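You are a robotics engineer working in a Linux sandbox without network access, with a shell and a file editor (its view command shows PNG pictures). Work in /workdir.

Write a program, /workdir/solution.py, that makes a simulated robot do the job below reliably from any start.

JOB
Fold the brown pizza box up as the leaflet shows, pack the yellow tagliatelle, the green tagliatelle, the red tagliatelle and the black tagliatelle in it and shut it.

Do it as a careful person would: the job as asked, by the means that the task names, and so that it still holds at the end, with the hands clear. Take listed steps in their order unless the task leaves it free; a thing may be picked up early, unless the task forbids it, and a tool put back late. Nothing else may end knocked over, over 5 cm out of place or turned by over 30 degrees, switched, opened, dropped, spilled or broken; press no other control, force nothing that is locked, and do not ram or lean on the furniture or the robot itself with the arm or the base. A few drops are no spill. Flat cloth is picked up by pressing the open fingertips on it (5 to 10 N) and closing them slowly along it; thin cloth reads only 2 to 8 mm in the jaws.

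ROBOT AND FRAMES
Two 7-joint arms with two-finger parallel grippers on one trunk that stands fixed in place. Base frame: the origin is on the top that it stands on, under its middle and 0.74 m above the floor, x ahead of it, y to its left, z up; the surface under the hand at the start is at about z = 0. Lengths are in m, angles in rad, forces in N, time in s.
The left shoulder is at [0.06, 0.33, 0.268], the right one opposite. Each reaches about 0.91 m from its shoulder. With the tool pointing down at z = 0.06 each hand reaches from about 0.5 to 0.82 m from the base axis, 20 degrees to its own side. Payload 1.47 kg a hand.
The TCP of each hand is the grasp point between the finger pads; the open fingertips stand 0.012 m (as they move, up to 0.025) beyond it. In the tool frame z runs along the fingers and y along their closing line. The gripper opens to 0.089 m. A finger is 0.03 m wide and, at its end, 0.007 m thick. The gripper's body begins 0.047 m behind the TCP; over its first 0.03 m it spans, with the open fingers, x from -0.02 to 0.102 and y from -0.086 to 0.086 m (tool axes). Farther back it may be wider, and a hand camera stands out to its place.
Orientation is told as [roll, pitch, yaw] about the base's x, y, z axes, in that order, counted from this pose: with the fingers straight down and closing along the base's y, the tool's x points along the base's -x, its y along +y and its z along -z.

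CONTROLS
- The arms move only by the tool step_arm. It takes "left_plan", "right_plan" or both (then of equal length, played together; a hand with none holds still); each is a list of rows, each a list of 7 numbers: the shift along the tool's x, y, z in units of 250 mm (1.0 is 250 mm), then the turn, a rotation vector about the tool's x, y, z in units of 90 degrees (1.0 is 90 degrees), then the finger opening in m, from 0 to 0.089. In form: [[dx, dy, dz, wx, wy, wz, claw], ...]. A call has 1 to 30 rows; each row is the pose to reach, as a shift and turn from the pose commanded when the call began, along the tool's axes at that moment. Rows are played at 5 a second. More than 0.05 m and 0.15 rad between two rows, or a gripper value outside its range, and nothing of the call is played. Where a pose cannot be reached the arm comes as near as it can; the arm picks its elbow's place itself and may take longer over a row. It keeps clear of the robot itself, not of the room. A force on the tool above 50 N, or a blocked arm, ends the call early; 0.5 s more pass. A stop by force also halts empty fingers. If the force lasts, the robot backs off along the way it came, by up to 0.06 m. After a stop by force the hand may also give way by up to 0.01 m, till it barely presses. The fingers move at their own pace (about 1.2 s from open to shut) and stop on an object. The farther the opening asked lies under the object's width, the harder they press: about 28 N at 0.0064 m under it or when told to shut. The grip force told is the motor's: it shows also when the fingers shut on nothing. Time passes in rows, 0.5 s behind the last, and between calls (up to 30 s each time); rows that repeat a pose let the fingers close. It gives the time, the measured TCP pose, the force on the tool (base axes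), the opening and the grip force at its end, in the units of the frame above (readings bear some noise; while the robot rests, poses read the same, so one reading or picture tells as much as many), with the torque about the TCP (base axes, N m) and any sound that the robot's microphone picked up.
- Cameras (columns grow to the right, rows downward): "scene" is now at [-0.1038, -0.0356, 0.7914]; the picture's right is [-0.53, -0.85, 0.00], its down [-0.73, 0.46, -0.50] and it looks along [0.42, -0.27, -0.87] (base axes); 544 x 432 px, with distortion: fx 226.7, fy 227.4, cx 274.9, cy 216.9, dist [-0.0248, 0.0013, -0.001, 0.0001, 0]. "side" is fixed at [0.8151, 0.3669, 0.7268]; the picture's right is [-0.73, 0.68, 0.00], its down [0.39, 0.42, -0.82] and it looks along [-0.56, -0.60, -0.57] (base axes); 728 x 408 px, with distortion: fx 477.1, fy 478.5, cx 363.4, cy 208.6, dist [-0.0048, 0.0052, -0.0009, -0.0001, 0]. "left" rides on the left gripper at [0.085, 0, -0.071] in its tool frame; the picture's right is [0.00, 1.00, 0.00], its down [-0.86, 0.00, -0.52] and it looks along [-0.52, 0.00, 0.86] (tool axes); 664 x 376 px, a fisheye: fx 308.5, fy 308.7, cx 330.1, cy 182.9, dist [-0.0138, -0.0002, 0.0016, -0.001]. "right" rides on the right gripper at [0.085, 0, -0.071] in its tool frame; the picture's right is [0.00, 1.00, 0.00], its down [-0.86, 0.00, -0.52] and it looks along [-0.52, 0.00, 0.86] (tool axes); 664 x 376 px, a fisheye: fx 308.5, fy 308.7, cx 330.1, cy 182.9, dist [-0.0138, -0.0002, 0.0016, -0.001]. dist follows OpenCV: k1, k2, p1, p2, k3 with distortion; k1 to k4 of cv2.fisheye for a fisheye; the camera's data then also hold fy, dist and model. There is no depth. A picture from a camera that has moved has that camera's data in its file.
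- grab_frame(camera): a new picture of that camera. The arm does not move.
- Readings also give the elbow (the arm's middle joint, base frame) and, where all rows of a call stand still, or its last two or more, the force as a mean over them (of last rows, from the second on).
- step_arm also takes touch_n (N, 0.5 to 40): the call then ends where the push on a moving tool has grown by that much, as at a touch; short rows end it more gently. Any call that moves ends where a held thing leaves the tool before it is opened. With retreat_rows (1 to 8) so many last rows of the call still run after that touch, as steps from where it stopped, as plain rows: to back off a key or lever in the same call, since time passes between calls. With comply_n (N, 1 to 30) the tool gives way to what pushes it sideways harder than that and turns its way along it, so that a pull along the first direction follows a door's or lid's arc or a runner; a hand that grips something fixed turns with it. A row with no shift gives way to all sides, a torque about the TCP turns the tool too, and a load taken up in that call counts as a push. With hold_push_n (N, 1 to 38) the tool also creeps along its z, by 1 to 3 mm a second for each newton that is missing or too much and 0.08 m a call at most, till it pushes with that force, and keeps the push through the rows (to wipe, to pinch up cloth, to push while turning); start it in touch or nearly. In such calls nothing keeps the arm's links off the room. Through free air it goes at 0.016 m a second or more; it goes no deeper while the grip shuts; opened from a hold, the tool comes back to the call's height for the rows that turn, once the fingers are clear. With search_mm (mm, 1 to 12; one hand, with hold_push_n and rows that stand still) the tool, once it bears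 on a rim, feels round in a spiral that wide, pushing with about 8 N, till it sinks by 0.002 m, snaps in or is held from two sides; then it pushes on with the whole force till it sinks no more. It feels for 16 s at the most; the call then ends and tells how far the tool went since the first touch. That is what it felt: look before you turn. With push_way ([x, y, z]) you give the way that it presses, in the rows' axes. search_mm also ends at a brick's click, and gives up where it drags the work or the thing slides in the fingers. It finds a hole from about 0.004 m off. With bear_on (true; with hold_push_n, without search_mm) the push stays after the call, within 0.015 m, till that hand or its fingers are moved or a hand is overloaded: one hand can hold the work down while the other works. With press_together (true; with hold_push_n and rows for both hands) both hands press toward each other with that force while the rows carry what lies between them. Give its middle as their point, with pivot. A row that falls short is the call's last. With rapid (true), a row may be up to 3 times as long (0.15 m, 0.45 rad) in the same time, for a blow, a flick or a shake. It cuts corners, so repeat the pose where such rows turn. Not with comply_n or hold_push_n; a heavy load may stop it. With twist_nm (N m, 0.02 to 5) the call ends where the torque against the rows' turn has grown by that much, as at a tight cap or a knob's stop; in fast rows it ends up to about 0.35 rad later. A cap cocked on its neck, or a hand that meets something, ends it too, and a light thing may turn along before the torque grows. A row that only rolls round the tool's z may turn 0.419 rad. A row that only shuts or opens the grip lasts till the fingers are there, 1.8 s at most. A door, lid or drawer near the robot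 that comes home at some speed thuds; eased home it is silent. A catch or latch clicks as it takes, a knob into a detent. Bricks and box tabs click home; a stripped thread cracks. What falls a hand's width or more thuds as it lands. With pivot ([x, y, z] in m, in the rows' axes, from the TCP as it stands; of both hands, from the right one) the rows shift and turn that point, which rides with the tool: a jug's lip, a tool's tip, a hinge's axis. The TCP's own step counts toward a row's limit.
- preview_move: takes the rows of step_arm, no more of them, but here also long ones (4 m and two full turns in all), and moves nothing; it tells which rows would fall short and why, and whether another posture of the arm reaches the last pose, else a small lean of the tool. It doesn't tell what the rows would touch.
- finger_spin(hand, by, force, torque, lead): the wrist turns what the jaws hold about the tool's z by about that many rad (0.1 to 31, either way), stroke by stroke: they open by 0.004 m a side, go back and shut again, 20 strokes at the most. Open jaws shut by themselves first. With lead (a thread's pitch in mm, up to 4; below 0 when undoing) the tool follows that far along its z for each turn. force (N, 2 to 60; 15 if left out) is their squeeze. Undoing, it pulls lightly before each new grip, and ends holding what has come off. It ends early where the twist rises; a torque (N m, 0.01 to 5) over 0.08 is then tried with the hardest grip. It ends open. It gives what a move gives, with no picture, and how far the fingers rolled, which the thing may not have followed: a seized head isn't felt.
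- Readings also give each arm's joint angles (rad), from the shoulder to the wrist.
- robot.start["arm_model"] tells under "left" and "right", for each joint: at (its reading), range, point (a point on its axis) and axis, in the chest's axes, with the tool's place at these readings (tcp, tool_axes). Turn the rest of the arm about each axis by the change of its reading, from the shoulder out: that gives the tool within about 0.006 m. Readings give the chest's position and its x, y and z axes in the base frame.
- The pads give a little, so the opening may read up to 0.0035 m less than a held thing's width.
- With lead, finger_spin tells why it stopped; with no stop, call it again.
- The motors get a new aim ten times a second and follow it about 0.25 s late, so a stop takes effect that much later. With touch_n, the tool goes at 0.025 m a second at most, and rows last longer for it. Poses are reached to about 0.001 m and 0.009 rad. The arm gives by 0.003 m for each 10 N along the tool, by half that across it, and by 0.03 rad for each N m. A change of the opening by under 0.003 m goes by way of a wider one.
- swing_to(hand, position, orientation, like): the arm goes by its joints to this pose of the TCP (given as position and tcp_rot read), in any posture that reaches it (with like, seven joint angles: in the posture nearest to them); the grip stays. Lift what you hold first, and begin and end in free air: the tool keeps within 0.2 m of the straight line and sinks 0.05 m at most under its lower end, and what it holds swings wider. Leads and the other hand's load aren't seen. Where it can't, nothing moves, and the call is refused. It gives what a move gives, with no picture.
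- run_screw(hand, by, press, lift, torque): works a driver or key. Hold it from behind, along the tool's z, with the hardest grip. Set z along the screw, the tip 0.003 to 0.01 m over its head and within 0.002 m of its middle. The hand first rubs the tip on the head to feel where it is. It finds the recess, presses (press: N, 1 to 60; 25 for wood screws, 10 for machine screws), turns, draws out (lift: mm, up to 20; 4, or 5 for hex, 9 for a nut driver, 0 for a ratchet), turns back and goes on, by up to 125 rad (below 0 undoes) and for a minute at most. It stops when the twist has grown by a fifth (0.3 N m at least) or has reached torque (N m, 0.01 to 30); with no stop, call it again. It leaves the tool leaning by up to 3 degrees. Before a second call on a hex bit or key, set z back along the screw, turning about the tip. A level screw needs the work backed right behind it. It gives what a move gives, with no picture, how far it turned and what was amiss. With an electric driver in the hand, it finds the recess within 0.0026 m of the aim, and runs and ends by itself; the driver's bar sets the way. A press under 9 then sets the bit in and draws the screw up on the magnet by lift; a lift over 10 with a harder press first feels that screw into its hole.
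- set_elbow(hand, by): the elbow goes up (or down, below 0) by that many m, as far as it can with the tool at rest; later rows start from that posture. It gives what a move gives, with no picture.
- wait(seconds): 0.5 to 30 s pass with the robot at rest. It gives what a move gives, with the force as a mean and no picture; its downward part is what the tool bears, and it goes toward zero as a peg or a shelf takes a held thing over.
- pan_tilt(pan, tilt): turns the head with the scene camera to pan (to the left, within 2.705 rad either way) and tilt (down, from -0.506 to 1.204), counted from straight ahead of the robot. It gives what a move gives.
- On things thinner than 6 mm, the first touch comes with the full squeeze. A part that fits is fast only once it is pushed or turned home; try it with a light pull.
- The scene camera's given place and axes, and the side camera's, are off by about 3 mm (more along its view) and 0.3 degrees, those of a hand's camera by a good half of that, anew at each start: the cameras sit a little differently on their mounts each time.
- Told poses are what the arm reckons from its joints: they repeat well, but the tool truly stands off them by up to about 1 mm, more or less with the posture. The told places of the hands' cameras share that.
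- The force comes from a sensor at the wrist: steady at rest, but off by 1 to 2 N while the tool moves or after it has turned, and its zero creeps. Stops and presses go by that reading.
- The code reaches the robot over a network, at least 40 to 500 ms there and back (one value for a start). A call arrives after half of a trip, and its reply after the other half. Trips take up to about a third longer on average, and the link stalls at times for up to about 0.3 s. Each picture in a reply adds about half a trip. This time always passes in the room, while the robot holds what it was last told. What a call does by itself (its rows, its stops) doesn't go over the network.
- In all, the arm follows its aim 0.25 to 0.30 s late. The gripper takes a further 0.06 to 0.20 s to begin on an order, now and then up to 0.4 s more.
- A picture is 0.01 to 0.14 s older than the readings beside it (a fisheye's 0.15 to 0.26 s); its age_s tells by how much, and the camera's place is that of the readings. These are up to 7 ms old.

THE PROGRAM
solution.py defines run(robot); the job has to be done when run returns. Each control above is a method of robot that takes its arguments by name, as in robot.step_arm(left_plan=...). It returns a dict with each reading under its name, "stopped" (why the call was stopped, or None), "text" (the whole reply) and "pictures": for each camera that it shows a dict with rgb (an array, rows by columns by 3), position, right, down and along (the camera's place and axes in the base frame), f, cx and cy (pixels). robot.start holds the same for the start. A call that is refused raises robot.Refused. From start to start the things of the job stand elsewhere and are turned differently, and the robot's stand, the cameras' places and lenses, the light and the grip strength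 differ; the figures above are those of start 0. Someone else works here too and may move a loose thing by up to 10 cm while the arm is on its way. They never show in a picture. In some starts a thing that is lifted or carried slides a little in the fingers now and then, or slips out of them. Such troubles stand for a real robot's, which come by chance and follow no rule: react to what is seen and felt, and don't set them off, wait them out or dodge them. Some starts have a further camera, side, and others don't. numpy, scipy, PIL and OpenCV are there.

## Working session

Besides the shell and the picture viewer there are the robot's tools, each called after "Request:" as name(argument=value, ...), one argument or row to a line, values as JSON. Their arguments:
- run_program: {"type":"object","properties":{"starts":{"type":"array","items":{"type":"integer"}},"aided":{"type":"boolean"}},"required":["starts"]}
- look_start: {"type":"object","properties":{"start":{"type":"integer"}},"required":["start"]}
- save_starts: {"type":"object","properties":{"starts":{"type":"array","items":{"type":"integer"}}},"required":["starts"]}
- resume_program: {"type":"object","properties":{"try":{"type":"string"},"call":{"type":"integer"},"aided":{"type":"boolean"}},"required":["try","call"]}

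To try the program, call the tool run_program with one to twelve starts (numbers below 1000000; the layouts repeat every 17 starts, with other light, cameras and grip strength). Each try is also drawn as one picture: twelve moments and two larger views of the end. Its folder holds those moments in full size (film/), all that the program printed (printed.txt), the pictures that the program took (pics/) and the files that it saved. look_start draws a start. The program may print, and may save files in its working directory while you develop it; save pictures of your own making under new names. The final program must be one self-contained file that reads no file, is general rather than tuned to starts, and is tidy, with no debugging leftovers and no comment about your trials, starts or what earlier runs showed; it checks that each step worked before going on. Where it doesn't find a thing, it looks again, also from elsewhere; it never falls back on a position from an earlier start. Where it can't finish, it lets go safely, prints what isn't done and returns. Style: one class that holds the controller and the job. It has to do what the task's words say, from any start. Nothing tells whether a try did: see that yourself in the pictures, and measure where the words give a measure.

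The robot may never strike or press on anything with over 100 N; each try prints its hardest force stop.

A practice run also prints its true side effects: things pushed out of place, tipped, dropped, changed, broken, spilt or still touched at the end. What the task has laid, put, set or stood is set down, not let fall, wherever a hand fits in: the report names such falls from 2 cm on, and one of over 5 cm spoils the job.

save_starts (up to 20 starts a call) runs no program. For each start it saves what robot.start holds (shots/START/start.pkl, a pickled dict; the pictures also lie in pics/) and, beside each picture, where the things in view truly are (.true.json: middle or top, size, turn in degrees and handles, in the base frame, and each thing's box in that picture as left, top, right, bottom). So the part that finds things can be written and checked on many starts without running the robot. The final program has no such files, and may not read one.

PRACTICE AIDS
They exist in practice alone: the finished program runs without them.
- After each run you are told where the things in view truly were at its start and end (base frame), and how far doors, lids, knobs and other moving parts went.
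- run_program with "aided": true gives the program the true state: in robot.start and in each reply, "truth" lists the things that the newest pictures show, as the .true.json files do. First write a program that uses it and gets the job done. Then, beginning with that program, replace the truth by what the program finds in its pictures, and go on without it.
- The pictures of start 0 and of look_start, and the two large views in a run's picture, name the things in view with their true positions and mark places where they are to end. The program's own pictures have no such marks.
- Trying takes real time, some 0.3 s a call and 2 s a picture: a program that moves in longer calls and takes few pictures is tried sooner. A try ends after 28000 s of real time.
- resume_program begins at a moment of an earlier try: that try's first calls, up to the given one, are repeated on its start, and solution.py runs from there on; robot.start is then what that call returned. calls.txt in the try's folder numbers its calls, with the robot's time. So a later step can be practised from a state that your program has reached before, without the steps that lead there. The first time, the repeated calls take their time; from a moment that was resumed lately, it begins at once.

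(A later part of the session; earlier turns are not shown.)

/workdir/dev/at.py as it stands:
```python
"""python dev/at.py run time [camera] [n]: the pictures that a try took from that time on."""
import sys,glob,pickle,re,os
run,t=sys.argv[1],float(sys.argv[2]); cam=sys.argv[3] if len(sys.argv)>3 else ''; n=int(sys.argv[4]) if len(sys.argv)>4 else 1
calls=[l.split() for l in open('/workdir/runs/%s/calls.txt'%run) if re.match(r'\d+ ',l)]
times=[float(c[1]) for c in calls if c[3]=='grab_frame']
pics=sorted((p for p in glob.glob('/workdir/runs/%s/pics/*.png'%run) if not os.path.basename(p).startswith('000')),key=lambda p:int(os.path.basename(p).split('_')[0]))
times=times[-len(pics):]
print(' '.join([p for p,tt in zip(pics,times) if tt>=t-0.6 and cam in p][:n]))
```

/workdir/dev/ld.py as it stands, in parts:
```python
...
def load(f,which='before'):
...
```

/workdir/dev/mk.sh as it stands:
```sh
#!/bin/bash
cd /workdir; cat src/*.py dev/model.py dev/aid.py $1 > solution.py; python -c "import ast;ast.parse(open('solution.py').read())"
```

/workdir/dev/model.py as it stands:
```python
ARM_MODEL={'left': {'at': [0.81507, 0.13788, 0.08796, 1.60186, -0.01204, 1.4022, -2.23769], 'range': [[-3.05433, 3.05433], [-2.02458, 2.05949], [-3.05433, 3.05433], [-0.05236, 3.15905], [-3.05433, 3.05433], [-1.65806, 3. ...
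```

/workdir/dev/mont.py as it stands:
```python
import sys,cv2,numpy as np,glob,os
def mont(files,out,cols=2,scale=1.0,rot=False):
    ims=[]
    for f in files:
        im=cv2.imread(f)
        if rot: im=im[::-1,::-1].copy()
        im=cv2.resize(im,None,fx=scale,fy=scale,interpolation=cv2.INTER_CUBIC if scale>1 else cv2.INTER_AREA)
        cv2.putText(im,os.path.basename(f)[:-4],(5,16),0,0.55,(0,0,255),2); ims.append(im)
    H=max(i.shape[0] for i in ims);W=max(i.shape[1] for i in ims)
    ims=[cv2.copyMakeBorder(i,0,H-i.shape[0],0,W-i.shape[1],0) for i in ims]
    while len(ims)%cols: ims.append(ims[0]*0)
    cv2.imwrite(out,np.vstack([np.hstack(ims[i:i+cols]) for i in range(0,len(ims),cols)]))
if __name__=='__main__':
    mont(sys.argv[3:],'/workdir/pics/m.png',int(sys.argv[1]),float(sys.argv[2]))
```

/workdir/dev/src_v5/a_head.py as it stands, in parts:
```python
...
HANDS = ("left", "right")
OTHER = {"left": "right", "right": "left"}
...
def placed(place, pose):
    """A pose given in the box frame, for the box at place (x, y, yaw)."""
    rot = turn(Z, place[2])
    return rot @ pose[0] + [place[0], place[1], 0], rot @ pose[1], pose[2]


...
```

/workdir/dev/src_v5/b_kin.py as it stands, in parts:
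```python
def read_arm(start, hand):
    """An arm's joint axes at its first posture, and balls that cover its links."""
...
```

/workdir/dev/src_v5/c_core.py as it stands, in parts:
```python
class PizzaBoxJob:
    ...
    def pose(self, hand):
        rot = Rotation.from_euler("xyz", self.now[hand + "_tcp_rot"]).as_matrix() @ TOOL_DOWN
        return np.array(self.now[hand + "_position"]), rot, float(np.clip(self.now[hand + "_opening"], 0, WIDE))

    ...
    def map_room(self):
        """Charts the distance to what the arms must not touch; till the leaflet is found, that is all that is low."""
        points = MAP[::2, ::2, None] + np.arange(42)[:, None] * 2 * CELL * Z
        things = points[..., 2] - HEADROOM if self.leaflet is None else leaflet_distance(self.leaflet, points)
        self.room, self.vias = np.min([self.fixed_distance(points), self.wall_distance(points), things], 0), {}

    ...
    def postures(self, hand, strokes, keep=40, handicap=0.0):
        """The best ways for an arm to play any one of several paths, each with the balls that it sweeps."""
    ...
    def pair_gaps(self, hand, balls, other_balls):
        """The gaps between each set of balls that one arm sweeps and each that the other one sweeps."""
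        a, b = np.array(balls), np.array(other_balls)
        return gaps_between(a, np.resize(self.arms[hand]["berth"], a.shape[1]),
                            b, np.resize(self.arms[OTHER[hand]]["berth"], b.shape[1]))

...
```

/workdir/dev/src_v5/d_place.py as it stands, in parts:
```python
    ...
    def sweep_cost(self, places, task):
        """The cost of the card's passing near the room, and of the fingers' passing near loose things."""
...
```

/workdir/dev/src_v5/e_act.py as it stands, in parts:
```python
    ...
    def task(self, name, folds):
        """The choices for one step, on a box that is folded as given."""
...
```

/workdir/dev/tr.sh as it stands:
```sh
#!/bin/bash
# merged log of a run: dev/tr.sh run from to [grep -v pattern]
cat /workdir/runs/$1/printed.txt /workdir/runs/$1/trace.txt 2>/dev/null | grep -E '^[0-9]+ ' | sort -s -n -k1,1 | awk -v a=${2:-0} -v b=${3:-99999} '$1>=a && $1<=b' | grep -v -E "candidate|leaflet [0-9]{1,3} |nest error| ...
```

```bash
cd /workdir; for r in 053_start51 ; do echo == $r; W=190 dev/tr.sh $r 150 560 "look [0-9]+ before [a-z ]+ +$|here |bent"; done
```

```text
== 053_start51
155 STEP left side 2.47 left 8 [ 0.018 -0.007  0.03 ]
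187  look 10 after LS=89 LFE=-23 LBE=-23   
196 STEP right front ear 0.98 right 5 [-0.061  0.066  0.031]
210  look 12 after RS=78 RFE=88   
215 STEP left back ear 0.95 left 4 [ 0.005 -0.067  0.031]
231  look 14 after LS=80 LBE=82   
242 slide 1.05 right 1 [  0.19    0.13  325.709] 8
255 !  look 16 moved RS=86 LS=86 LFE=-68   BAD LFE -11/-68
270 STEP right back ear 1.51 right 7 [ 0.052 -0.068  0.031]
270 !  look 17 before right back ear    BAD LFE -11/-68
286 !  look 18 after RS=84 RBE=86   BAD LFE -11/-68
297 slide 1.4 left 0.4 [  0.291   0.19  306.628] 8
297 !  look 19 before slide    BAD LFE -11/-68
308 !  look 20 moved RS=86   BAD LFE -11/-68
314 slide 1.53 left 1 [  0.47    0.21  256.964] 7
314 !  look 21 before slide    BAD LFE -11/-68
327 !  look 22 moved LS=90   BAD LFE -11/-68
338 STEP left front ear 1.72 left 3 [ 0.055 -0.06   0.027]
338 !  look 23 before left front ear   ERR [ 0.7  8.2 -0.1] BAD LFE -11/-68
349 ! STOP left stopped in : the force on the tool passed its limit at 66 N (the readings [] F [-3. -0.  7.] at [0.393 0.375 0.042] from [  5.  -3. -39.] to [ 46. -95. -60.] in row 4 (left
349 ! HITCH the left arm was stopped
363 !  look 24 inspect LS=85   BAD LFE 85/-68
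374 STEP left front ear 2.23 left 2 [ 0.055 -0.06   0.027]
374 !  look 25 before left front ear    BAD LFE 129/-68
383 ! STOP left stopped in : the force on the tool passed its limit at 50 N (the readings [] F [-0. -0.  2.] at [0.393 0.361 0.05 ] from [ -1.  -3. -34.] to [ 23. -70. -64.] in row 4 (left
383 ! HITCH the left arm was stopped
396 !  look 26 inspect    BAD LFE 89/-68
405 STEP left front ear 2.06 left 2 [ 0.055 -0.06   0.027]
405 !  look 27 before left front ear    BAD LFE 128/-68
414 ! STOP left stopped in : the force on the tool passed its limit at 50 N (the readings [] F [-2. -0.  3.] at [0.392 0.362 0.05 ] from [ -1.  -3. -34.] to [ 25. -71. -64.] in row 4 (left
414 ! HITCH the left arm was stopped
426 !  look 28 inspect    BAD LFE 89/-68
434 STEP left front ear 2.01 left 2 [ 0.055 -0.06   0.027]
434 !  look 29 before left front ear    BAD LFE 129/-68
443 ! STOP left stopped in : the force on the tool passed its limit at 50 N (the readings [] F [-2.  0.  5.] at [0.397 0.364 0.049] from [  2.  -3. -34.] to [ 25. -70. -64.] in row 4 (left
443 ! HITCH the left arm was stopped
456 !  look 30 inspect LFE=-65   BAD LFE 85/-65
463 STEP left front ear 2.0 left 2 [ 0.055 -0.06   0.027]
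463 !  look 31 before left front ear    BAD LFE 128/-65
473 ! STOP left stopped in : the force on the tool passed its limit at 50 N (the readings [] F [-1.  2.  3.] at [0.4   0.365 0.05 ] from [  0.  -3. -34.] to [ 23. -71. -64.] in row 4 (left
473 ! HITCH the left arm was stopped
485 !  look 32 inspect    BAD LFE 85/-65
493 STEP left front ear 2.0 left 2 [ 0.055 -0.06   0.027]
493 !  look 33 before left front ear    BAD LFE 129/-65
502 ! STOP left stopped in : the force on the tool passed its limit at 50 N (the readings [] F [-2.  0.  4.] at [0.402 0.366 0.049] from [  1.  -3. -34.] to [ 23. -71. -64.] in row 4 (left
502 ! HITCH the left arm was stopped
515 !  look 34 inspect    BAD LFE 85/-64
524 STEP left front ear 2.02 left 2 [ 0.055 -0.06   0.027]
524 !  look 35 before left front ear    BAD LFE 129/-64
534 ! STOP left stopped in : the force on the tool passed its limit at 50 N (the readings [] F [-1. -0.  2.] at [0.402 0.367 0.049] from [ -0.  -3. -34.] to [ 23. -72. -64.] in row 4 (left
534 ! HITCH the left arm was stopped
546 !  look 36 inspect    BAD LFE 89/-64
```

```bash
cd /workdir; for r in 053_start53 ; do echo == $r; W=150 dev/tr.sh $r 400 860 "look [0-9]+ before [a-z ]+ +$|here "; done; grep -h -E "floor|press" runs/053_start53/trace.txt | tail -20
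```

```text
== 053_start53
419   bent  F [-0. -0. -0.]
424  look 22 after    
435 !  look 23 inspect    
450 STEP left lid wing 1.84 right 34 [0.12  0.224 0.03 ]
479   bent  F [-0. -0. -0.]
484  look 25 after    
495 !  look 26 inspect    
509 STEP left lid wing 1.83 right 34 [0.12  0.224 0.03 ]
536   bent  F [-1. -0. -0.]
541  look 28 after    
552 !  look 29 inspect    
566 STEP left lid wing 1.82 right 34 [0.12  0.224 0.03 ]
594   bent  F [-1. -0. -0.]
599  look 31 after    
610 !  look 32 inspect    
624 STEP left lid wing 1.81 right 34 [0.12  0.224 0.03 ]
652   bent  F [-1. -0. -0.]
656  look 34 after    
667 !  look 35 inspect    
680 STEP left lid wing 1.8 right 34 [0.12  0.224 0.03 ]
709   bent  F [-0.  0.  0.]
713  look 37 after    
724 !  look 38 inspect    
738 STEP left lid wing 1.78 right 34 [0.12  0.224 0.03 ]
767   bent  F [-1. -0.  0.]
771  look 40 after    
782 !  look 41 inspect    
796 STEP left lid wing 1.77 right 34 [0.12  0.224 0.03 ]
824   bent  F [-1.  0. -0.]
828  look 43 after    
839 !  look 44 inspect    
461 floor -0.0002 [-0.6 -0.3  0.4]
464 pry floor -0.2 shift -0.8 force 13
516 press left [ 3.9  0.9 35.4] [-0.256 -0.897 -9.876]
519 floor -0.0003 [-0.8 -0.3  1.8]
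522 pry floor -0.3 shift -0.6 force 13
574 press left [ 3.8  1.1 34.8] [-0.205 -0.765 -8.963]
576 floor -0.0006 [-0.9 -0.8  1.3]
580 pry floor -0.6 shift -0.5 force 14
632 press left [ 4.   1.3 34.5] [-0.122  0.296 -9.464]
634 floor -0.0004 [-0.8 -0.4  2.2]
637 pry floor -0.4 shift -0.2 force 14
689 press left [ 4.9  0.6 36.5] [ 0.159 -0.131 -9.782]
691 floor -0.0006 [-0.7 -0.2  1.8]
695 pry floor -0.6 shift -0.5 force 13
747 press left [ 4.9  0.6 36.4] [ 0.056 -0.004 -9.477]
749 floor -0.0003 [-0.9 -0.1  2. ]
752 pry floor -0.3 shift -0.3 force 14
803 press left [ 3.8  0.7 34.7] [-0.187 -0.93  -9.443]
806 floor -0.0006 [-0.8  0.3  1.6]
809 pry floor -0.6 shift -0.7 force 14
```

```bash
cd /workdir; for r in 053_start53 053_start62; do echo == $r; cat runs/$r/trace.txt | grep -E "STEP|pry|after" | awk '{printf "%s | ", $0} /after/ {print ""}' | sed -E 's/ +/ /g; s/look [0-9]+//' | cut -c1-190; done
```

```text
== 053_start53
35 STEP right side 2.0 left 30 [-0.115 0.007 0.029] | 48 pry floor 0.6 shift 2.4 force 13 | 67  after RS=86 RFE=-9 RBE=-10 | 
105 STEP left side 1.23 right 21 [0.055 0.063 0.03 ] | 119 pry floor 0.3 shift -0.5 force 13 | 138  after LS=88 LFE=-18 LBE=-18 | 
150 STEP left front ear 0.72 left 6 [0.062 0.004 0.031] | 166  after LS=78 LFE=82 | 
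183 STEP right front ear 1.23 right 4 [0.055 0.06 0.027] | 198  after RS=78 RFE=82 | 
206 STEP right back ear 0.83 left 5 [-0.055 -0.06 0.027] | 223  after RS=86 RBE=83 | 
257 STEP left back ear 1.26 right 4 [ 0.062 -0.004 0.031] | 274  after LS=86 LBE=84 | 
288 STEP inner wall 2.71 right 1 [0. 0.072 0.027] | 298 pry floor 0.1 shift 0.7 force 15 | 339 !  after moved [-6. -2.5 -3.9] | 
349 STEP lid flap 1.48 left 20 [0.031 0.166 0.03 ] | 362 pry floor -0.4 shift 0.9 force 17 | 380  after LF=66 | 
391 STEP left lid wing 1.69 right 34 [0.12 0.224 0.03 ] | 405 pry floor -0.3 shift -0.7 force 13 | 424  after | 
450 STEP left lid wing 1.84 right 34 [0.12 0.224 0.03 ] | 464 pry floor -0.2 shift -0.8 force 13 | 484  after | 
509 STEP left lid wing 1.83 right 34 [0.12 0.224 0.03 ] | 522 pry floor -0.3 shift -0.6 force 13 | 541  after | 
566 STEP left lid wing 1.82 right 34 [0.12 0.224 0.03 ] | 580 pry floor -0.6 shift -0.5 force 14 | 599  after | 
624 STEP left lid wing 1.81 right 34 [0.12 0.224 0.03 ] | 637 pry floor -0.4 shift -0.2 force 14 | 656  after | 
680 STEP left lid wing 1.8 right 34 [0.12 0.224 0.03 ] | 695 pry floor -0.6 shift -0.5 force 13 | 713  after | 
738 STEP left lid wing 1.78 right 34 [0.12 0.224 0.03 ] | 752 pry floor -0.3 shift -0.3 force 14 | 771  after | 
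796 STEP left lid wing 1.77 right 34 [0.12 0.224 0.03 ] | 809 pry floor -0.6 shift -0.7 force 14 | 828  after | 
== 053_start62
33 STEP right side 2.86 left 18 [-0.108 0.007 0.03 ] | 46 pry floor 0.1 shift 2.1 force 12 | 68  after RS=86 RFE=-9 RBE=-9 | 
106 STEP left side 1.75 right 21 [0.054 0.038 0.031] | 121 pry floor -0.6 shift -2.3 force 14 | 141  after LS=88 LFE=-19 LBE=-19 | 
158 STEP right back ear 0.95 right 0 [-0.061 -0.066 0.031] | 174  after RS=78 RBE=83 | 
184 STEP right front ear 1.22 right 4 [0.055 0.06 0.027] | 203  after RS=87 RFE=85 | 
214 STEP left front ear 2.0 left 0 [0.062 0.004 0.031] | 232  after LS=79 LFE=86 | 
279 STEP left back ear 2.19 right 5 [ 0.062 -0.004 0.031] | 300  after LS=83 LBE=87 | 
334 STEP inner wall 3.58 left 1 [-0.027 0.071 0.03 ] | 348 pry floor 0.2 shift 0.0 force 14 | 430 !  after IW=98 moved [-7.6 5.3 -4. ] | 
443 STEP lid flap 1.8 left 20 [0.031 0.166 0.03 ] | 458 pry floor -0.7 shift -0.2 force 12 | 477  after LF=65 | 
518 STEP left lid wing 1.27 right 33 [0.12 0.224 0.03 ] | 533 pry floor -0.6 shift -1.5 force 13 | 553 !  after BAD LLW -27/1 | 
585 STEP left lid wing 1.4 right 33 [0.12 0.224 0.03 ] | 600 pry floor -0.5 shift -1.9 force 13 | 620 !  after BAD LLW -29/1 | 
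651 STEP left lid wing 1.5 right 21 [0.12 0.286 0.028] | 666 pry floor -0.5 shift -0.2 force 14 | 687  after | 
716 STEP left lid wing 1.54 right 21 [0.12 0.286 0.028] | 731 pry floor -0.5 shift -0.9 force 14 | 751  after | 
779 STEP left lid wing 1.48 right 21 [0.12 0.262 0.031] | 795 pry floor -0.4 shift -0.8 force 13 | 815  after | 
839 STEP left lid wing 1.22 right 21 [0.12 0.262 0.031] | 854 pry floor -0.7 shift -0.9 force 13 | 874  after | 
898 STEP left lid wing 1.21 right 21 [0.12 0.262 0.031] | 914 pry floor -0.4 shift -1.4 force 13 | 934  after | 
963 STEP left lid wing 1.45 right 9 [0.062 0.311 0.029] | 978 pry floor -0.1 shift -0.7 force 14 | 998 !  after LLW=92 BAD LLW 100/92 | 
```

```bash
cd /workdir; for r in runs/04[6-9]* runs/05*; do [ -f $r/trace.txt ] && cat $r/printed.txt $r/trace.txt | grep -E '^[0-9]+ ' | sort -s -n -k1,1 | grep -E "STEP|pry |after" | awk -v r=$r '/STEP/{s=$0;p=""} /pry/{p=$0} /after/{if(p!="")print substr(r,6), s, "|", p, "|", $0}' ; done | sed -E 's/ +/ /g; s/look [0-9]+//; s/_start/:/; s/\[[^]]*\]//; s/ [0-9]+ STEP//; s/[0-9]+ pry//; s/\| [0-9]+ +!? *after/|/' | grep -E "wing" | cut -c1-120 | awk '!s[$1 $2 $6 $7]++'
```

```text
048:34 left lid wing 1.75 left 3  |  floor -0.0 shift 0.0 force 15 | LLW=92 
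048:34 right lid wing 2.7 right 5  |  floor 0.0 shift 2.0 force 15 | RLW=89 ERR [-3.5 4.1 -0.4] BAD LF 83/66
048:35 left lid wing 1.46 left 9  |  floor -0.0 shift -0.3 force 14 | LLW=91 
048:35 right lid wing 3.45 right 21  |  floor 0.2 shift 0.9 force 14 | RLW=91 
048:36 left lid wing 1.69 right 34  |  floor -0.9 shift -1.0 force 15 | BAD LLW 12/1
048:36 right lid wing 1.67 left 6  |  floor 0.1 shift 1.9 force 13 | RLW=91 
048:36 left lid wing 1.44 right 33  |  floor 0.1 shift 0.2 force 13 | LLW=92 
048:39 left lid wing 1.71 right 33  |  floor -0.0 shift 0.5 force 13 | LLW=92 BAD RS 80/90 RFE -16/-68
048:39 right lid wing 3.04 left 19  |  floor -0.8 shift 1.0 force 13 | RLW=91 ERR [-4.6 0.3 -0.8] BAD LF 87/66 RS 81/90 
048:42 left lid wing 1.94 left 3  |  floor 0.1 shift 0.8 force 16 | LLW=90 BAD RFE 173/90 LFE 126/90
048:42 right lid wing 2.41 left 10  |  floor -0.9 shift 1.1 force 14 | RLW=90 BAD RFE 173/90 LFE 126/90
048:48 right lid wing 1.35 left 33  |  floor 0.4 shift 1.0 force 14 | RLW=91 BAD RFE 122/90 LFE 163/90
048:48 left lid wing 1.1 right 33  |  floor 0.1 shift -0.3 force 13 | LLW=92 BAD RFE 122/90 LFE 163/90
048:49 right lid wing 1.19 right 23  |  floor -1.2 shift -0.2 force 13 | RLW=88 BAD LFE 58/90
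048:49 left lid wing 1.17 left 21  |  floor 0.3 shift 1.2 force 16 | LLW=93 BAD LFE 58/90
053:53 left lid wing 1.69 right 34  |  floor -0.3 shift -0.7 force 13 | 
053:57 right lid wing 2.06 left 11  |  floor -0.5 shift 1.5 force 16 | RLW=89 
053:57 left lid wing 3.09 right 6  |  floor -1.4 shift 0.6 force 14 | LLW=90 
053:59 left lid wing 2.27 left 3  |  floor 0.1 shift 3.6 force 17 | LLW=90 
053:59 right lid wing 2.69 left 22  |  floor -0.7 shift -1.3 force 14 | RLW=90 
053:61 left lid wing 1.74 left 3  |  floor 0.2 shift 0.5 force 14 | LLW=90 
053:61 right lid wing 1.67 right 21  |  floor 0.2 shift -0.1 force 13 | RLW=91 
053:62 left lid wing 1.27 right 33  |  floor -0.6 shift -1.5 force 13 | BAD LLW -27/1
053:62 left lid wing 1.5 right 21  |  floor -0.5 shift -0.2 force 14 | 
053:62 left lid wing 1.45 right 9  |  floor -0.1 shift -0.7 force 14 | LLW=92 BAD LLW 100/92
053:63 left lid wing 2.02 left 3  |  floor 0.3 shift 0.3 force 14 | LLW=90 
053:63 right lid wing 2.2 right 21  |  floor -0.0 shift 0.7 force 13 | RLW=91 
053:64 left lid wing 2.13 left 33  |  floor 0.5 shift 0.1 force 12 | LLW=93 
053:64 right lid wing 1.03 right 9  |  floor 0.1 shift 0.3 force 13 | RLW=90 
```

```bash
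cd /workdir; for r in runs/04[6-9]* runs/05*; do [ -f $r/trace.txt ] && cat $r/printed.txt $r/trace.txt | grep -E '^[0-9]+ ' | sort -s -n -k1,1 | grep -E "STEP|pry |after|press" | awk -v r=$r '/STEP/{s=$0;p=""} /pry/{p=$0} /press/{q=$0} /after/{if(p!="")print substr(r,6), s, "|", q, "|", p, "|", $0}' ; done | sed -E 's/ +/ /g; s/look [0-9]+//; s/_start/:/; s/ [0-9]+ STEP//; s/[0-9]+ pry//; s/[0-9]+ press [a-z]+//; s/\| [0-9]+ +!? *after/|/; s/ lid wing//; s/(BAD|ERR).*//' | grep -E "^[0-9:]+ (left|right) [0-9]" | cut -c1-150 | awk '!s[$1 $2 $4 $5]++'
```

```text
048:34 left 1.75 left 3 [0.113 0.248 0.03 ] |  [ 0.7 -8.3 33.1] [ 1.273 3.558 -7.744] |  floor -0.0 shift 0.0 force 15 | LLW=92 
048:34 right 2.7 right 5 [-0.021 0.292 0.03 ] |  [-6.1 6.5 35.2] [ 0.432 -0.529 -9.29 ] |  floor 0.0 shift 2.0 force 15 | RLW=89 
048:35 left 1.46 left 9 [0.061 0.279 0.029] |  [ 4.9 2.4 35.4] [ 0.602 -0.125 -10.858] |  floor -0.0 shift -0.3 force 14 | LLW=91 
048:35 right 3.45 right 21 [-0.03 0.248 0.029] |  [-4.1 0.7 36.7] [ 0.173 -0.199 -10.557] |  floor 0.2 shift 0.9 force 14 | RLW=91 
048:36 left 1.69 right 34 [0.12 0.224 0.03 ] |  [ 3.3 2.1 37.1] [ 0.545 0.028 -9.85 ] |  floor -0.9 shift -1.0 force 15 | 
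048:36 right 1.67 left 6 [-0.111 0.188 0.03 ] |  [-7.1 -2.5 33.7] [ 1.139 2.295 -9.4 ] |  floor 0.1 shift 1.9 force 13 | RLW=91 
048:36 left 1.44 right 33 [0.03 0.262 0.029] |  [ 2.9 -1.6 37. ] [ 0.005 -0.107 -10.657] |  floor 0.1 shift 0.2 force 13 | LLW=92 
048:39 left 1.71 right 33 [0.061 0.231 0.029] |  [ 3.9 1.7 35.3] [ 0.153 0.253 -11.223] |  floor -0.0 shift 0.5 force 13 | LLW=92 
048:39 right 3.04 left 19 [-0.021 0.218 0.03 ] |  [-7. -2.4 31.3] [ 1.165 1.997 -9.873] |  floor -0.8 shift 1.0 force 13 | RLW=91 
048:42 left 1.94 left 3 [0.112 0.218 0.03 ] |  [ 0.8 -8. 33.2] [ 1.259 2.63 -9.936] |  floor 0.1 shift 0.8 force 16 | LLW=90 
048:42 right 2.41 left 10 [-0.026 0.185 0.029] |  [-6.5 -2.4 29.3] [ 0.784 1.361 -10.681] |  floor -0.9 shift 1.1 force 14 | RLW=90 
048:48 right 1.35 left 33 [-0.06 0.248 0.029] |  [-6.9 -6. 27.3] [ 2.624 4.854 -10.206] |  floor 0.4 shift 1.0 force 14 | RLW=91 
048:48 left 1.1 right 33 [0.03 0.262 0.029] |  [ 2.8 0. 37.5] [ 0.341 -0.2 -10.929] |  floor 0.1 shift -0.3 force 13 | LLW=92 
048:49 right 1.19 right 23 [-0.053 0.255 0.027] |  [-9.4 3.8 35.4] [ 2.194 -0.103 -8.499] |  floor -1.2 shift -0.2 force 13 | RLW=88 
048:49 left 1.17 left 21 [0.03 0.255 0.03 ] |  [-3.3 -9. 32.3] [ 1.86 3.997 -9.273] |  floor 0.3 shift 1.2 force 16 | LLW=93 
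053:53 left 1.69 right 34 [0.12 0.224 0.03 ] |  [ 3. 1.4 38.1] [ 0.677 -0.513 -9.362] |  floor -0.3 shift -0.7 force 13 | 
053:57 right 2.06 left 11 [-0.121 0.231 0.029] |  [ -0.3 -10. 26.6] [ 0.437 4.986 -11.861] |  floor -0.5 shift 1.5 force 16 | RLW=89 
053:57 left 3.09 right 6 [0.028 0.216 0.031] |  [-5.9 1.1 42.3] [ 0.964 -0.659 -9.508] |  floor -1.4 shift 0.6 force 14 | LLW=90 
053:59 left 2.27 left 3 [0.113 0.248 0.03 ] |  [ 2. -5.8 32.4] [ 0.963 2.31 -8.221] |  floor 0.1 shift 3.6 force 17 | LLW=90 
053:59 right 2.69 left 22 [-0.028 0.216 0.031] |  [-5.2 -0.9 33.6] [ 0.583 2.267 -8.416] |  floor -0.7 shift -1.3 force 14 | RLW=90 
053:61 left 1.74 left 3 [0.113 0.248 0.03 ] |  [ 0.2 -8.6 32.1] [ 1.054 3.065 -7.306] |  floor 0.2 shift 0.5 force 14 | LLW=90 
053:61 right 1.67 right 21 [-0.053 0.262 0.03 ] |  [-9.9 3.7 37. ] [ 0.921 0.388 -8.813] |  floor 0.2 shift -0.1 force 13 | RLW=91 
053:62 left 1.27 right 33 [0.12 0.224 0.03 ] |  [ 3.5 1.9 36.4] [-0.145 -0.468 -9.624] |  floor -0.6 shift -1.5 force 13 | 
053:62 left 1.5 right 21 [0.12 0.286 0.028] |  [ 4.3 1. 34.2] [ 0.269 -0.633 -10.133] |  floor -0.5 shift -0.2 force 14 | 
053:62 left 1.45 right 9 [0.062 0.311 0.029] |  [ 3.2 0.2 37.1] [ 0.111 -0.467 -10.991] |  floor -0.1 shift -0.7 force 14 | LLW=92 
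053:63 left 2.02 left 3 [0.113 0.248 0.03 ] |  [ -1.5 -10.8 32.5] [ 0.418 1.413 -7.892] |  floor 0.3 shift 0.3 force 14 | LLW=90 
053:63 right 2.2 right 21 [-0.053 0.262 0.03 ] |  [-8.2 2.8 35.7] [-0.126 0.319 -8.118] |  floor -0.0 shift 0.7 force 13 | RLW=91 
053:64 left 2.13 left 33 [0.057 0.186 0.031] |  [-3.4 -8.7 33.6] [ 3.952 5.531 -9.482] |  floor 0.5 shift 0.1 force 12 | LLW=93 
053:64 right 1.03 right 9 [-0.055 0.232 0.03 ] |  [-8. 5.4 36.6] [-0.089 -0.148 -9.672] |  floor 0.1 shift 0.3 force 13 | RLW=90 
```

```bash
cd /workdir; grep -n -E "^ *[0-9]+ " runs/053_start53/calls.txt | awk '$0 ~ /39[0-9]\.|40[0-9]\.|41[0-9]\./' | cut -c1-160 | head -30; head -5 runs/053_start53/calls.txt; ls runs/053_start53 | head -20; cat dev/res.py dev/x6.py
```

```text
245:245 390.7 s swing_to
246:246 390.9 s grab_frame
247:247 391.4 s grab_frame
248:248 391.7 s grab_frame
249:249 393.3 s step_arm
250:250 394.5 s step_arm
251:251 395.5 s step_arm
252:252 396.4 s step_arm
253:253 397.4 s step_arm
254:254 398.4 s step_arm
255:255 399.3 s step_arm
256:256 401.7 s step_arm
257:257 403.0 s step_arm
258:258 404.0 s step_arm
259:259 404.9 s step_arm
260:260 407.1 s step_arm
261:261 408.9 s step_arm
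262:262 411.6 s step_arm
263:263 419.4 s wait
264:264 419.6 s grab_frame
1 1.3 s step_arm
2 2.7 s step_arm
3 5.0 s swing_to
4 5.2 s grab_frame
5 7.0 s swing_to
calls.txt
film
film.png
look000.pkl
look001.pkl
look002.pkl
look003.pkl
look004.pkl
look005.pkl
look006.pkl
look007.pkl
look008.pkl
look009.pkl
look010.pkl
look011.pkl
look012.pkl
look013.pkl
look014.pkl
look015.pkl
look016.pkl
"""python dev/res.py run look xfile: builds solution.py that resumes with the belief after that look."""
import sys,pickle,base64,zlib,subprocess,glob
d=pickle.load(open('/workdir/runs/%s/look%03d.pkl'%(sys.argv[1],int(sys.argv[2])),'rb'))
b=base64.b64encode(zlib.compress(pickle.dumps({k:d[k] for k in('after','tplace','tfolds','known')}))).decode()
open('/tmp/xr.py','w').write('''
import base64,zlib
BELIEF=pickle.loads(zlib.decompress(base64.b64decode(%r)))
def resumed(robot,loud=True):
    j=Seeing(robot); j.loud=loud; j.aided=True
    for k,v in BELIEF['after'].items(): setattr(j,k,v)
    j.tplace=BELIEF['tplace']; j.tfolds=BELIEF['tfolds']; j.known=BELIEF['known']; j.last=dict(j.tfolds); j.map_room(); j.shots=100
    return j
'''%b+open(sys.argv[3]).read())
subprocess.run(['/workdir/dev/mk.sh','/tmp/xr.py'])
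print(d['tag'],d['now']['clock'],d['after']['place'],d['tplace'])
def run(robot):
    j=resumed(robot); h='left'; j.aim[h]=(j.pose(h)[0]-0.0057*Z,j.pose(h)[1],0.0); print(j.tip(h),j.force(h),j.aim[h][1][:,2])
    way=np.array([-0.036,0.023,0]); way=unit(way)
    def rep(tag): j.snap((h,)); print(tag,(1000*j.tip(h)).round(1),j.force(h),j.now[h+'_moment'],(j.tplace*[1000,1000,57.3]).round(1))
    rep('start')
    for k in range(3):
        j.try_move(h,[(j.aim[h][0]+0.006*way,*j.aim[h][1:])],step=0.003); rep('plain')
    for k in range(3):
        j.try_move(h,[(j.aim[h][0]+0.012*way,*j.aim[h][1:])],step=0.006); rep('plain fast')
    for k in range(2):
        j.try_move(h,[(j.aim[h][0]-0.024*way,*j.aim[h][1:])],step=0.006, hold_push_n=22, push_way=(-j.aim[h][1][2]).tolist()); rep('push'); print(j.now['text'][:300])
```

```bash
cd /workdir; grep -h -E "^(2[3-5][0-9]) " runs/053_start51/trace.txt | cut -c1-140 | grep -v candidate; python dev/mont.py 3 0.9 $(python dev/at.py 053_start51 242 scene 1) $(python dev/at.py 053_start51 255 scene 1) $(python dev/at.py 053_start51 255 right 1); python - <<'E'
import pickle,numpy as np
for n in (14,15,16):
    d=pickle.load(open('/workdir/runs/053_start51/look%03d.pkl'%n,'rb')); print(d['tag'],d['tplace']*[1,1,57.3])
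E
```

```text
231  look 14 after LS=80 LBE=82   
231 here None inf
242 slide 1.05 right 1 [  0.19    0.13  325.709] 8
242  look 15 before slide    
255 !  look 16 moved RS=86 LS=86 LFE=-68   BAD LFE -11/-68
255 here right back ear 1.51
after [  0.315        0.213      -83.96461669]
before slide [  0.315        0.213      -83.96461669]
moved [  0.191       0.13      -34.3378152]
```

View /workdir/pics/m.png

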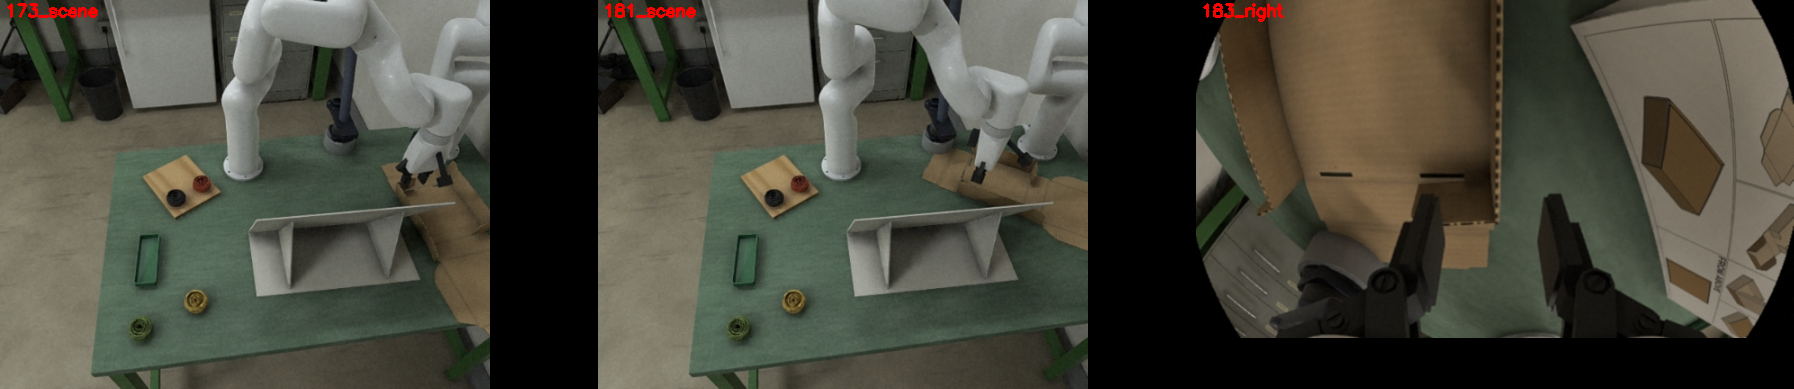

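```bash
cd /workdir; echo == 57; W=170 dev/tr.sh 053_start57 560 760 "look [0-9]+ (before|packed)[a-z ]* +$|here " | head -60
```

```text
== 57
568  look 34 moved    
576 STEP back wall 1.93 left 6 [-0.011 -0.028  0.031]
598   lifted RBE=90 RLW=92 F 
603  look 36 after BW=27 RBE=84   
617 slide 1.87 left 1 [ 0.24   0.29  -5.916] 3
617  look 37 before slide L=-2 RLW=89   
629  look 38 moved    
637 pick yellow 0.94 right 0.3
637 nest yellow [ 0.43 -0.13  0.  ] 1.252964 [2648.] [2828.]
643 grasp 0.0541 12.9 [0.  0.1 0.4]
655 put 0.69 over -0.7 [0.  0.7 1.9] 0.0541
657 nest yellow [0.281 0.324 0.003] 2.7561293 [ 332. 2876. 2703.] [ 498. 3222. 3096.]
665 pick green 0.6 right 0.3
665 nest green [ 0.566 -0.312  0.   ] 1.28647 [2612.] [2801.]
672 grasp 0.0541 13.6 [ 0.  -0.4  0.1]
673 ! HITCH the arm found no way to the box
674 nest green [ 0.566 -0.315  0.   ] 1.2461641 [ 437.    0. 1943.] [ 717.    0. 2084.]
677 pick green 0.59 right 0.3
677 nest green [ 0.566 -0.316  0.   ] 0.9949658 [1952.] [2084.]
683 grasp 0.0489 0.1 [ 0.  -0.3  0.2]
684 ! HITCH it slipped out of the fingers
684 nest green [ 0.566 -0.314  0.   ] 1.2474123 [ 454.    0. 1920.] [ 706.    0. 2067.]
689 pick green 0.58 right 0.3
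689 nest green [ 0.568 -0.318  0.   ] 0.9889026 [1945.] [2076.]
694 grasp 0.0489 0.0 [0.3 0.1 0.1]
696 ! HITCH it slipped out of the fingers
696 !  look 43 packed   ERR [-1.   3.6 -0.6] 
696 nest green [ 0.566 -0.314  0.   ] 1.2445364 [ 450.    0. 1913.] [ 677.    0. 2066.]
700 pick green 0.59 right 0.3
700 nest green [ 0.568 -0.317  0.   ] 0.98839283 [1938.] [2066.]
706 grasp 0.0489 0.0 [0.3 0.3 0.3]
707 ! HITCH it slipped out of the fingers
707 !  look 44 packed   ERR [-1.5  4.1 -0.7] 
707 nest green [ 0.566 -0.314  0.   ] 1.2463208 [ 448.    0. 1899.] [ 681.    0. 2062.]
711 pick green 0.6 right 0.3
711 nest green [ 0.567 -0.317  0.   ] 0.98935235 [1947.] [2079.]
717 grasp 0.0489 0.1 [ 0.4 -0.1 -0.3]
718 ! HITCH it slipped out of the fingers
718 nest green [ 0.567 -0.314  0.   ] 1.2338357 [ 443.    0. 1921.] [ 691.    0. 2065.]
722 pick green 0.59 right 0.3
722 nest green [ 0.567 -0.317  0.   ] 0.98873806 [1950.] [2079.]
728 grasp 0.0489 0.0 [-0.4  0.   0.5]
729 ! HITCH it slipped out of the fingers
729 !  look 46 packed   ERR [-1.7  4.3 -0.6] 
729 nest green [ 0.567 -0.314  0.   ] 1.2464072 [ 438.    0. 1919.] [ 684.    0. 2062.]
734 pick green 0.61 right 0.3
734 nest green [ 0.567 -0.317  0.   ] 0.9893452 [1949.] [2081.]
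739 grasp 0.0489 0.0 [ 0.3  0.2 -0.1]
741 ! HITCH it slipped out of the fingers
741 !  look 47 packed   ERR [-0.8  3.8 -0.4] 
741 nest green [ 0.566 -0.314  0.   ] 1.243421 [ 444.    0. 1914.] [ 685.    0. 2081.]
745 pick green 0.59 right 0.3
745 nest green [ 0.569 -0.315  0.   ] 0.9886355 [1926.] [2067.]
750 grasp 0.0489 0.1 [ 0.3 -0.1  0. ]
752 ! HITCH it slipped out of the fingers
752 !  look 48 packed   ERR [-1.9  4.7 -0.6] 
752 nest green [ 0.566 -0.314  0.   ] 1.2480395 [ 450.    0. 1913.] [ 696.    0. 2077.]
```

```bash
cd /workdir; echo == 59; W=170 dev/tr.sh 053_start59 500 760 "look [0-9]+ (before|packed)[a-z ]* +$" | head -30; grep candidate runs/053_start59/trace.txt | tail -8
```

```text
== 59
521   bent LF=113 F [ 3.  1. -1.]
525  look 28 after LF=66   
525 here left lid wing 4.43
538 slide 0.62 right 1 [  0.19    0.15  -62.878] 3
548  look 30 moved WT=78   
548 here left lid wing 2.27
560 STEP left lid wing 2.27 left 3 [0.113 0.248 0.03 ]
586   bent LLW=152 F [-1.  1.  3.]
590  look 32 after LLW=90   
590 here right lid wing 2.69
611 STEP right lid wing 2.69 left 22 [-0.028  0.216  0.031]
638   bent RLW=152 F [ 1. -1.  3.]
642  look 34 after RLW=90   
642 here None inf
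642 ! HITCH there is no room to work on the box
666 !  look 35 inspect    
666 here None inf
666 ! HITCH there is no room to work on the box
674 !  look 36 inspect    
674 here None inf
674 ! HITCH there is no room to work on the box
681 !  look 37 inspect    
681 here None inf
681 ! HITCH there is no room to work on the box
689 !  look 38 inspect    
689 here None inf
689 ! HITCH there is no room to work on the box
696 !  look 39 inspect    
696 here None inf
696 ! HITCH there is no room to work on the box
703 candidate [  0.18    0.19  -62.203] [1.042] 0.4389802689803788 None
703 candidate [  0.12    0.13  -42.201] [1.285] 1.404 None
703 candidate [  0.32    0.19  -62.203] [0.694] 0.75046229235264 None
703 candidate [  0.18    0.01  -12.199] [1.475] 2.1896203679343493 None
703 candidate [  0.36    0.27  287.823] [1.376] 1.7880720000000392 None
703 candidate [  0.26    0.23  277.822] [1.563] 0.6093793878053556 None
703 candidate [  0.2     0.13  -62.203] [0.773] 0.4700810693471025 None
703 candidate [  0.18   0.07 -32.2 ] [0.757] 1.6706775352358851 None
```

```bash
cd /workdir; for r in 61 63 64; do echo == $r; t=$(grep -h "put " runs/053_start$r/trace.txt | tail -1 | cut -d' ' -f1); W=210 dev/tr.sh 053_start$r $t 1300 "look [0-9]+ (before|packed)[a-z ]* +$| nest " | sed 's/the force on the tool passed its limit//; s/(the readings//' | head -22; done
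```

```text
== 61
948 put 0.33 over -0.0 [0.3 0.1 0.3] 0.0548
950 here lid 1.38
961 STEP lid 1.38 left 39 [ 0.    -0.106  0.085]
975 ! STOP left stopped in ):  at 58 N (the reading [] F [ 4. -2.  2.] at [0.333 0.21  0.201] from [-213. -166.   24.] to [-224. -173.   -0.] in row 30 (lef
975 ! HITCH the left arm was stopped
985 ! NO ROUTE
991 !  look 55 inspect BW=31 L=41 LBE=83 moved [-60.4 -40.6 -10.2]  BAD BW 45/31
991 here None inf
1010 slide 0.36 left 1 [  0.27    0.19  -53.039] 4
1010 !  look 56 before slide  moved [ 8.6  3.4 -0. ] ERR [-0.6 12.4 -0.3] BAD BW 45/31 L 33/41
1019 !  look 57 moved   ERR [0.8 4.4 0.2] BAD BW 45/31 L 25/41
1019 here lid 1.45
1031 STEP lid 1.45 left 34 [ 0.    -0.106  0.085]
1031 !  look 58 before lid   ERR [-1.4  3.6 -0.4] BAD BW 45/31 L 32/41
1046 ! STOP left stopped in :  at 73 N  [] F [2. 0. 4.] at [0.303 0.227 0.199] from [ 6. -0. 12.] to [ -8.  -4. -80.] in row 3 (left
1046 ! HITCH the left arm was stopped
1056 ! NO ROUTE
1064 !  look 59 inspect  moved [-61.9 -47.6  -5.2]  BAD BW 45/31
1064 here None inf
1088 slide 0.55 left 1 [  0.28    0.16  -48.834] 2
1088 !  look 60 before slide  moved [11.7  6.1  0.4] ERR [-0.2 16.4 -0.3] BAD BW 45/31
1097 !  look 61 moved    BAD BW 45/31 L 29/41
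== 63
908 put 2.83 over -0.0 [0.5 0.5 1. ] 0.0542
910 !  look 55 packed   ERR [-0.3  3.5 -0.3] 
910 here lid 1.96
919 ! NO ROUTE
942 STEP lid 1.98 left 39 [ 0.008 -0.109  0.083]
942 !  look 56 before lid  moved [-1.5 20.7 -0.2] ERR [-0.2 24.3 -0.7] 
942 here lid 1.4
946 STEP lid 1.4 left 39 [ 0.008 -0.109  0.083]
946 !  look 57 before lid  moved [-0.9  6.5 -0.1] ERR [-0.5 30.9 -0.9] 
961   swept BW=-0 L=92 LF=86 F [ 6.  2. 47.]
963 turn right 2
973 turn left 1
976 ! SWING left None [-0.173  0.002  0.172 -0.003 -0.014  0.001  0.008] [-0.6 -0.4 -0.4]
980   stop L=31 LF=69 F [-0.  1.  0.]
983   tucked  F [-2. -5. -1.]
986   home  F [-2. -4. -1.]
989 !  look 58 after  moved [-40.2  14.    1.4] ERR [-22.8 227.    0.5] BAD BW 88/0 L 53/32
998 !  look 59 inspect  moved [ 24.9 -38.5   1.8] ERR [ -0.8 186.8   2.3] BAD BW 88/0 L 84/32 LF 0/67
998 here lid 2.89
1012 STEP lid 2.89 left 29 [ 0.008 -0.109  0.083]
1012 !  look 60 before lid  moved [-8.6 13.9 -2.6] ERR [ -8.5 201.2  -0.3] BAD BW 88/0 L 100/32 LF 0/67
1012 here None inf
== 64
672 put 0.3 over 4.0 [-0.7  0.2  0.6] 0.0536
675 here lid 1.44
686 STEP lid 1.44 left 33 [ 0.    -0.106  0.085]
686 !  look 43 before lid   ERR [-0.5  3.6 -0.3] 
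700   swept BW=90 L=41 LF=56 F [ 8.  8. 22.]
703 turn right 2
713 turn left 1
719   stop L=71 LF=36 RBE=90 LBE=90 F [2. 2. 0.]
722   tucked BW=87 L=90 LF=24 F [-27. -21.  15.]
726   home BW=90 LF=11 F [ 3.  0. 13.]
728 !  look 44 after BW=85 L=70 LF=24   BAD LF 66/24
738 !  look 45 inspect BW=49 L=51 RBE=86 LBE=86 LLW=91 moved [17.4 12.4 -1.1] ERR [-1.4 21.2 -0.9] BAD BW 75/49 L 29/51 LF 66/25
738 here lid 1.53
750 STEP lid 1.53 left 33 [ 0.    -0.106  0.085]
750 !  look 46 before lid  moved [-14.8  -9.9   1.8] ERR [-1.   3.4  0.9] BAD BW 75/49 L 24/51 LF 66/25
750 here lid 1.18
754 STEP lid 1.18 left 33 [ 0.    -0.106  0.085]
754 !  look 47 before lid    BAD BW 75/49 L 21/51 LF 66/25
769 ! STOP left stopped in :  at 69 N  [] F [2. 3. 4.] at [0.341 0.177 0.198] from [ 8.  1. 15.] to [-10.  -1. -80.] in row 2 (left
769 ! HITCH the left arm was stopped
787 !  look 48 inspect BW=52 L=53 LF=28 RLW=88  ERR [-0.9  4.4  0.2] BAD BW 75/52 L 33/53 LF 66/28
787 here lid 1.51
```

```bash
cd /workdir; cat dev/ld.py; cat > /tmp/e.py <<'E'
exec(open('dev/ld.py').read())
j,views,d=load('runs/053_start59/look034.pkl','after')
print(j.place,{k:round(v) for k,v in j.folds.items()},j.leaflet,j.table)
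t=j.task('back wall',j.folds); print(len(t.strokes),len(t.holds))
for place in (j.place,np.array([0.32,0.19,np.radians(-62)]),np.array([0.26,0.23,np.radians(-82)]),np.array([0.18,0.07,np.radians(-32)])):
  for h in HANDS:
    S=[[placed(place,p) for p in s] for s in t.strokes]; H=[[placed(place,p) for p in s] for s in t.holds]
    w=j.postures(h,S,24); pr=j.postures(OTHER[h],H,120)
    print(place,h,len(w),len(pr), j.pair_gaps(h,[a.balls for a in w],[a.balls for a in pr]).max() if w and pr else None, j.sweep_cost(place,t))
E
OMP_NUM_THREADS=1 python /tmp/e.py
```

```text
import sys,glob,pickle,os
os.environ['OMP_NUM_THREADS']='1'
exec(compile(''.join(open(f).read() for f in sorted(glob.glob('/workdir/src/*.py'))),'src','exec'))
np.set_printoptions(linewidth=200,suppress=True,precision=3)
def short(n): return ''.join(w[0] for w in n.split()).upper()
class Off(PizzaBoxJob):
    def __init__(s): s.locked=False
    def trace(s,*a): pass
    def log(s,*a,**k): pass
def load(f,which='before'):
    d=pickle.load(open(f,'rb')); j=Off()
    for k,v in d[which].items(): setattr(j,k,v)
    views=[]
    for cam,pic,clear in d['shots']:
        pic={**pic,'rgb':cv2.imdecode(pic['rgb'],1)}; h,w=pic['rgb'].shape[:2]
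        views.append(j.view(cam,pic,np.unpackbits(clear)[:h*w].reshape(h,w)>0))
    return j,views,d
[ 0.195  0.152 -1.085] {'base': 0, 'front wall': 90, 'wall top': 81, 'inner wall': 99, 'back wall': 0, 'lid': 0, 'lid flap': 66, 'right side': 86, 'right front ear': 84, 'right back ear': 84, 'right lid wing': 89, 'left side': 91, 'left front ear': 84, 'left back ear': 84, 'left lid wing': 91} [ 0.411 -0.142  4.832] [ 0.295 -0.14   0.     0.35   0.605]
8 50Traceback (most recent call last):
  File "/tmp/e.py", line 8, in <module>
    w=j.postures(h,S,24); pr=j.postures(OTHER[h],H,120)
  File "src", line 731, in postures
AttributeError: 'Off' object has no attribute 'arms'
```

```bash
cd /workdir; cat >> dev/ld.py <<'E'
exec(open('/workdir/dev/model.py').read())
def loadj(f,which='after'):
    j,views,d=load(f,which); j.now=d['now']; j.vias={}; j.shunned=[np.full(7,np.inf)]; j.heard=''
    st={**d['now'],'arm_model':ARM_MODEL}; j.arms={h:read_arm(st,h) for h in HANDS}; j.aim={h:j.pose(h) for h in HANDS}; j.map_room()
    return j,views,d
E
sed -i 's/=load(/=loadj(/' /tmp/e.py; OMP_NUM_THREADS=1 python /tmp/e.py 2>&1 | tail -9; ls runs/053_start61/pics | awk -F_ '{print $2}' | sort | uniq -c; ls runs/053_start61/film;  python dev/mont.py 3 0.9 $(python dev/at.py 053_start61 961 scene 1) $(python dev/at.py 053_start61 961 left 1) $(python dev/at.py 053_start61 961 right 1) $(python dev/at.py 053_start64 700 left 1) $(python dev/at.py 053_start64 719 left 1) $(python dev/at.py 053_start63 961 left 1)
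```

```text
8 50
[ 0.195  0.152 -1.085] left 6 120 -0.05218338924646378 0.0
[ 0.195  0.152 -1.085] right 0 120 None 0.0
[ 0.32   0.19  -1.082] left 1 120 -0.04401619786024094 0.021802983148368583
[ 0.32   0.19  -1.082] right 0 120 None 0.021802983148368583
[ 0.26   0.23  -1.431] left 0 120 None 0.022105487748915378
[ 0.26   0.23  -1.431] right 0 120 None 0.022105487748915378
[ 0.18   0.07  -0.559] left 2 120 -0.04709935590624809 0.30330110665033866
[ 0.18   0.07  -0.559] right 0 120 None 0.30330110665033866
    100 left.json
    100 left.png
     91 right.json
     91 right.png
     77 scene.json
     77 scene.png
      1 side.json
      1 side.png
00_0s.png
01_145s.png
02_419s.png
03_617s.png
04_796s.png
05_885s.png
06_1011s.png
07_1109s.png
08_1169s.png
09_1191s.png
10_1228s.png
11_1242s.png
```

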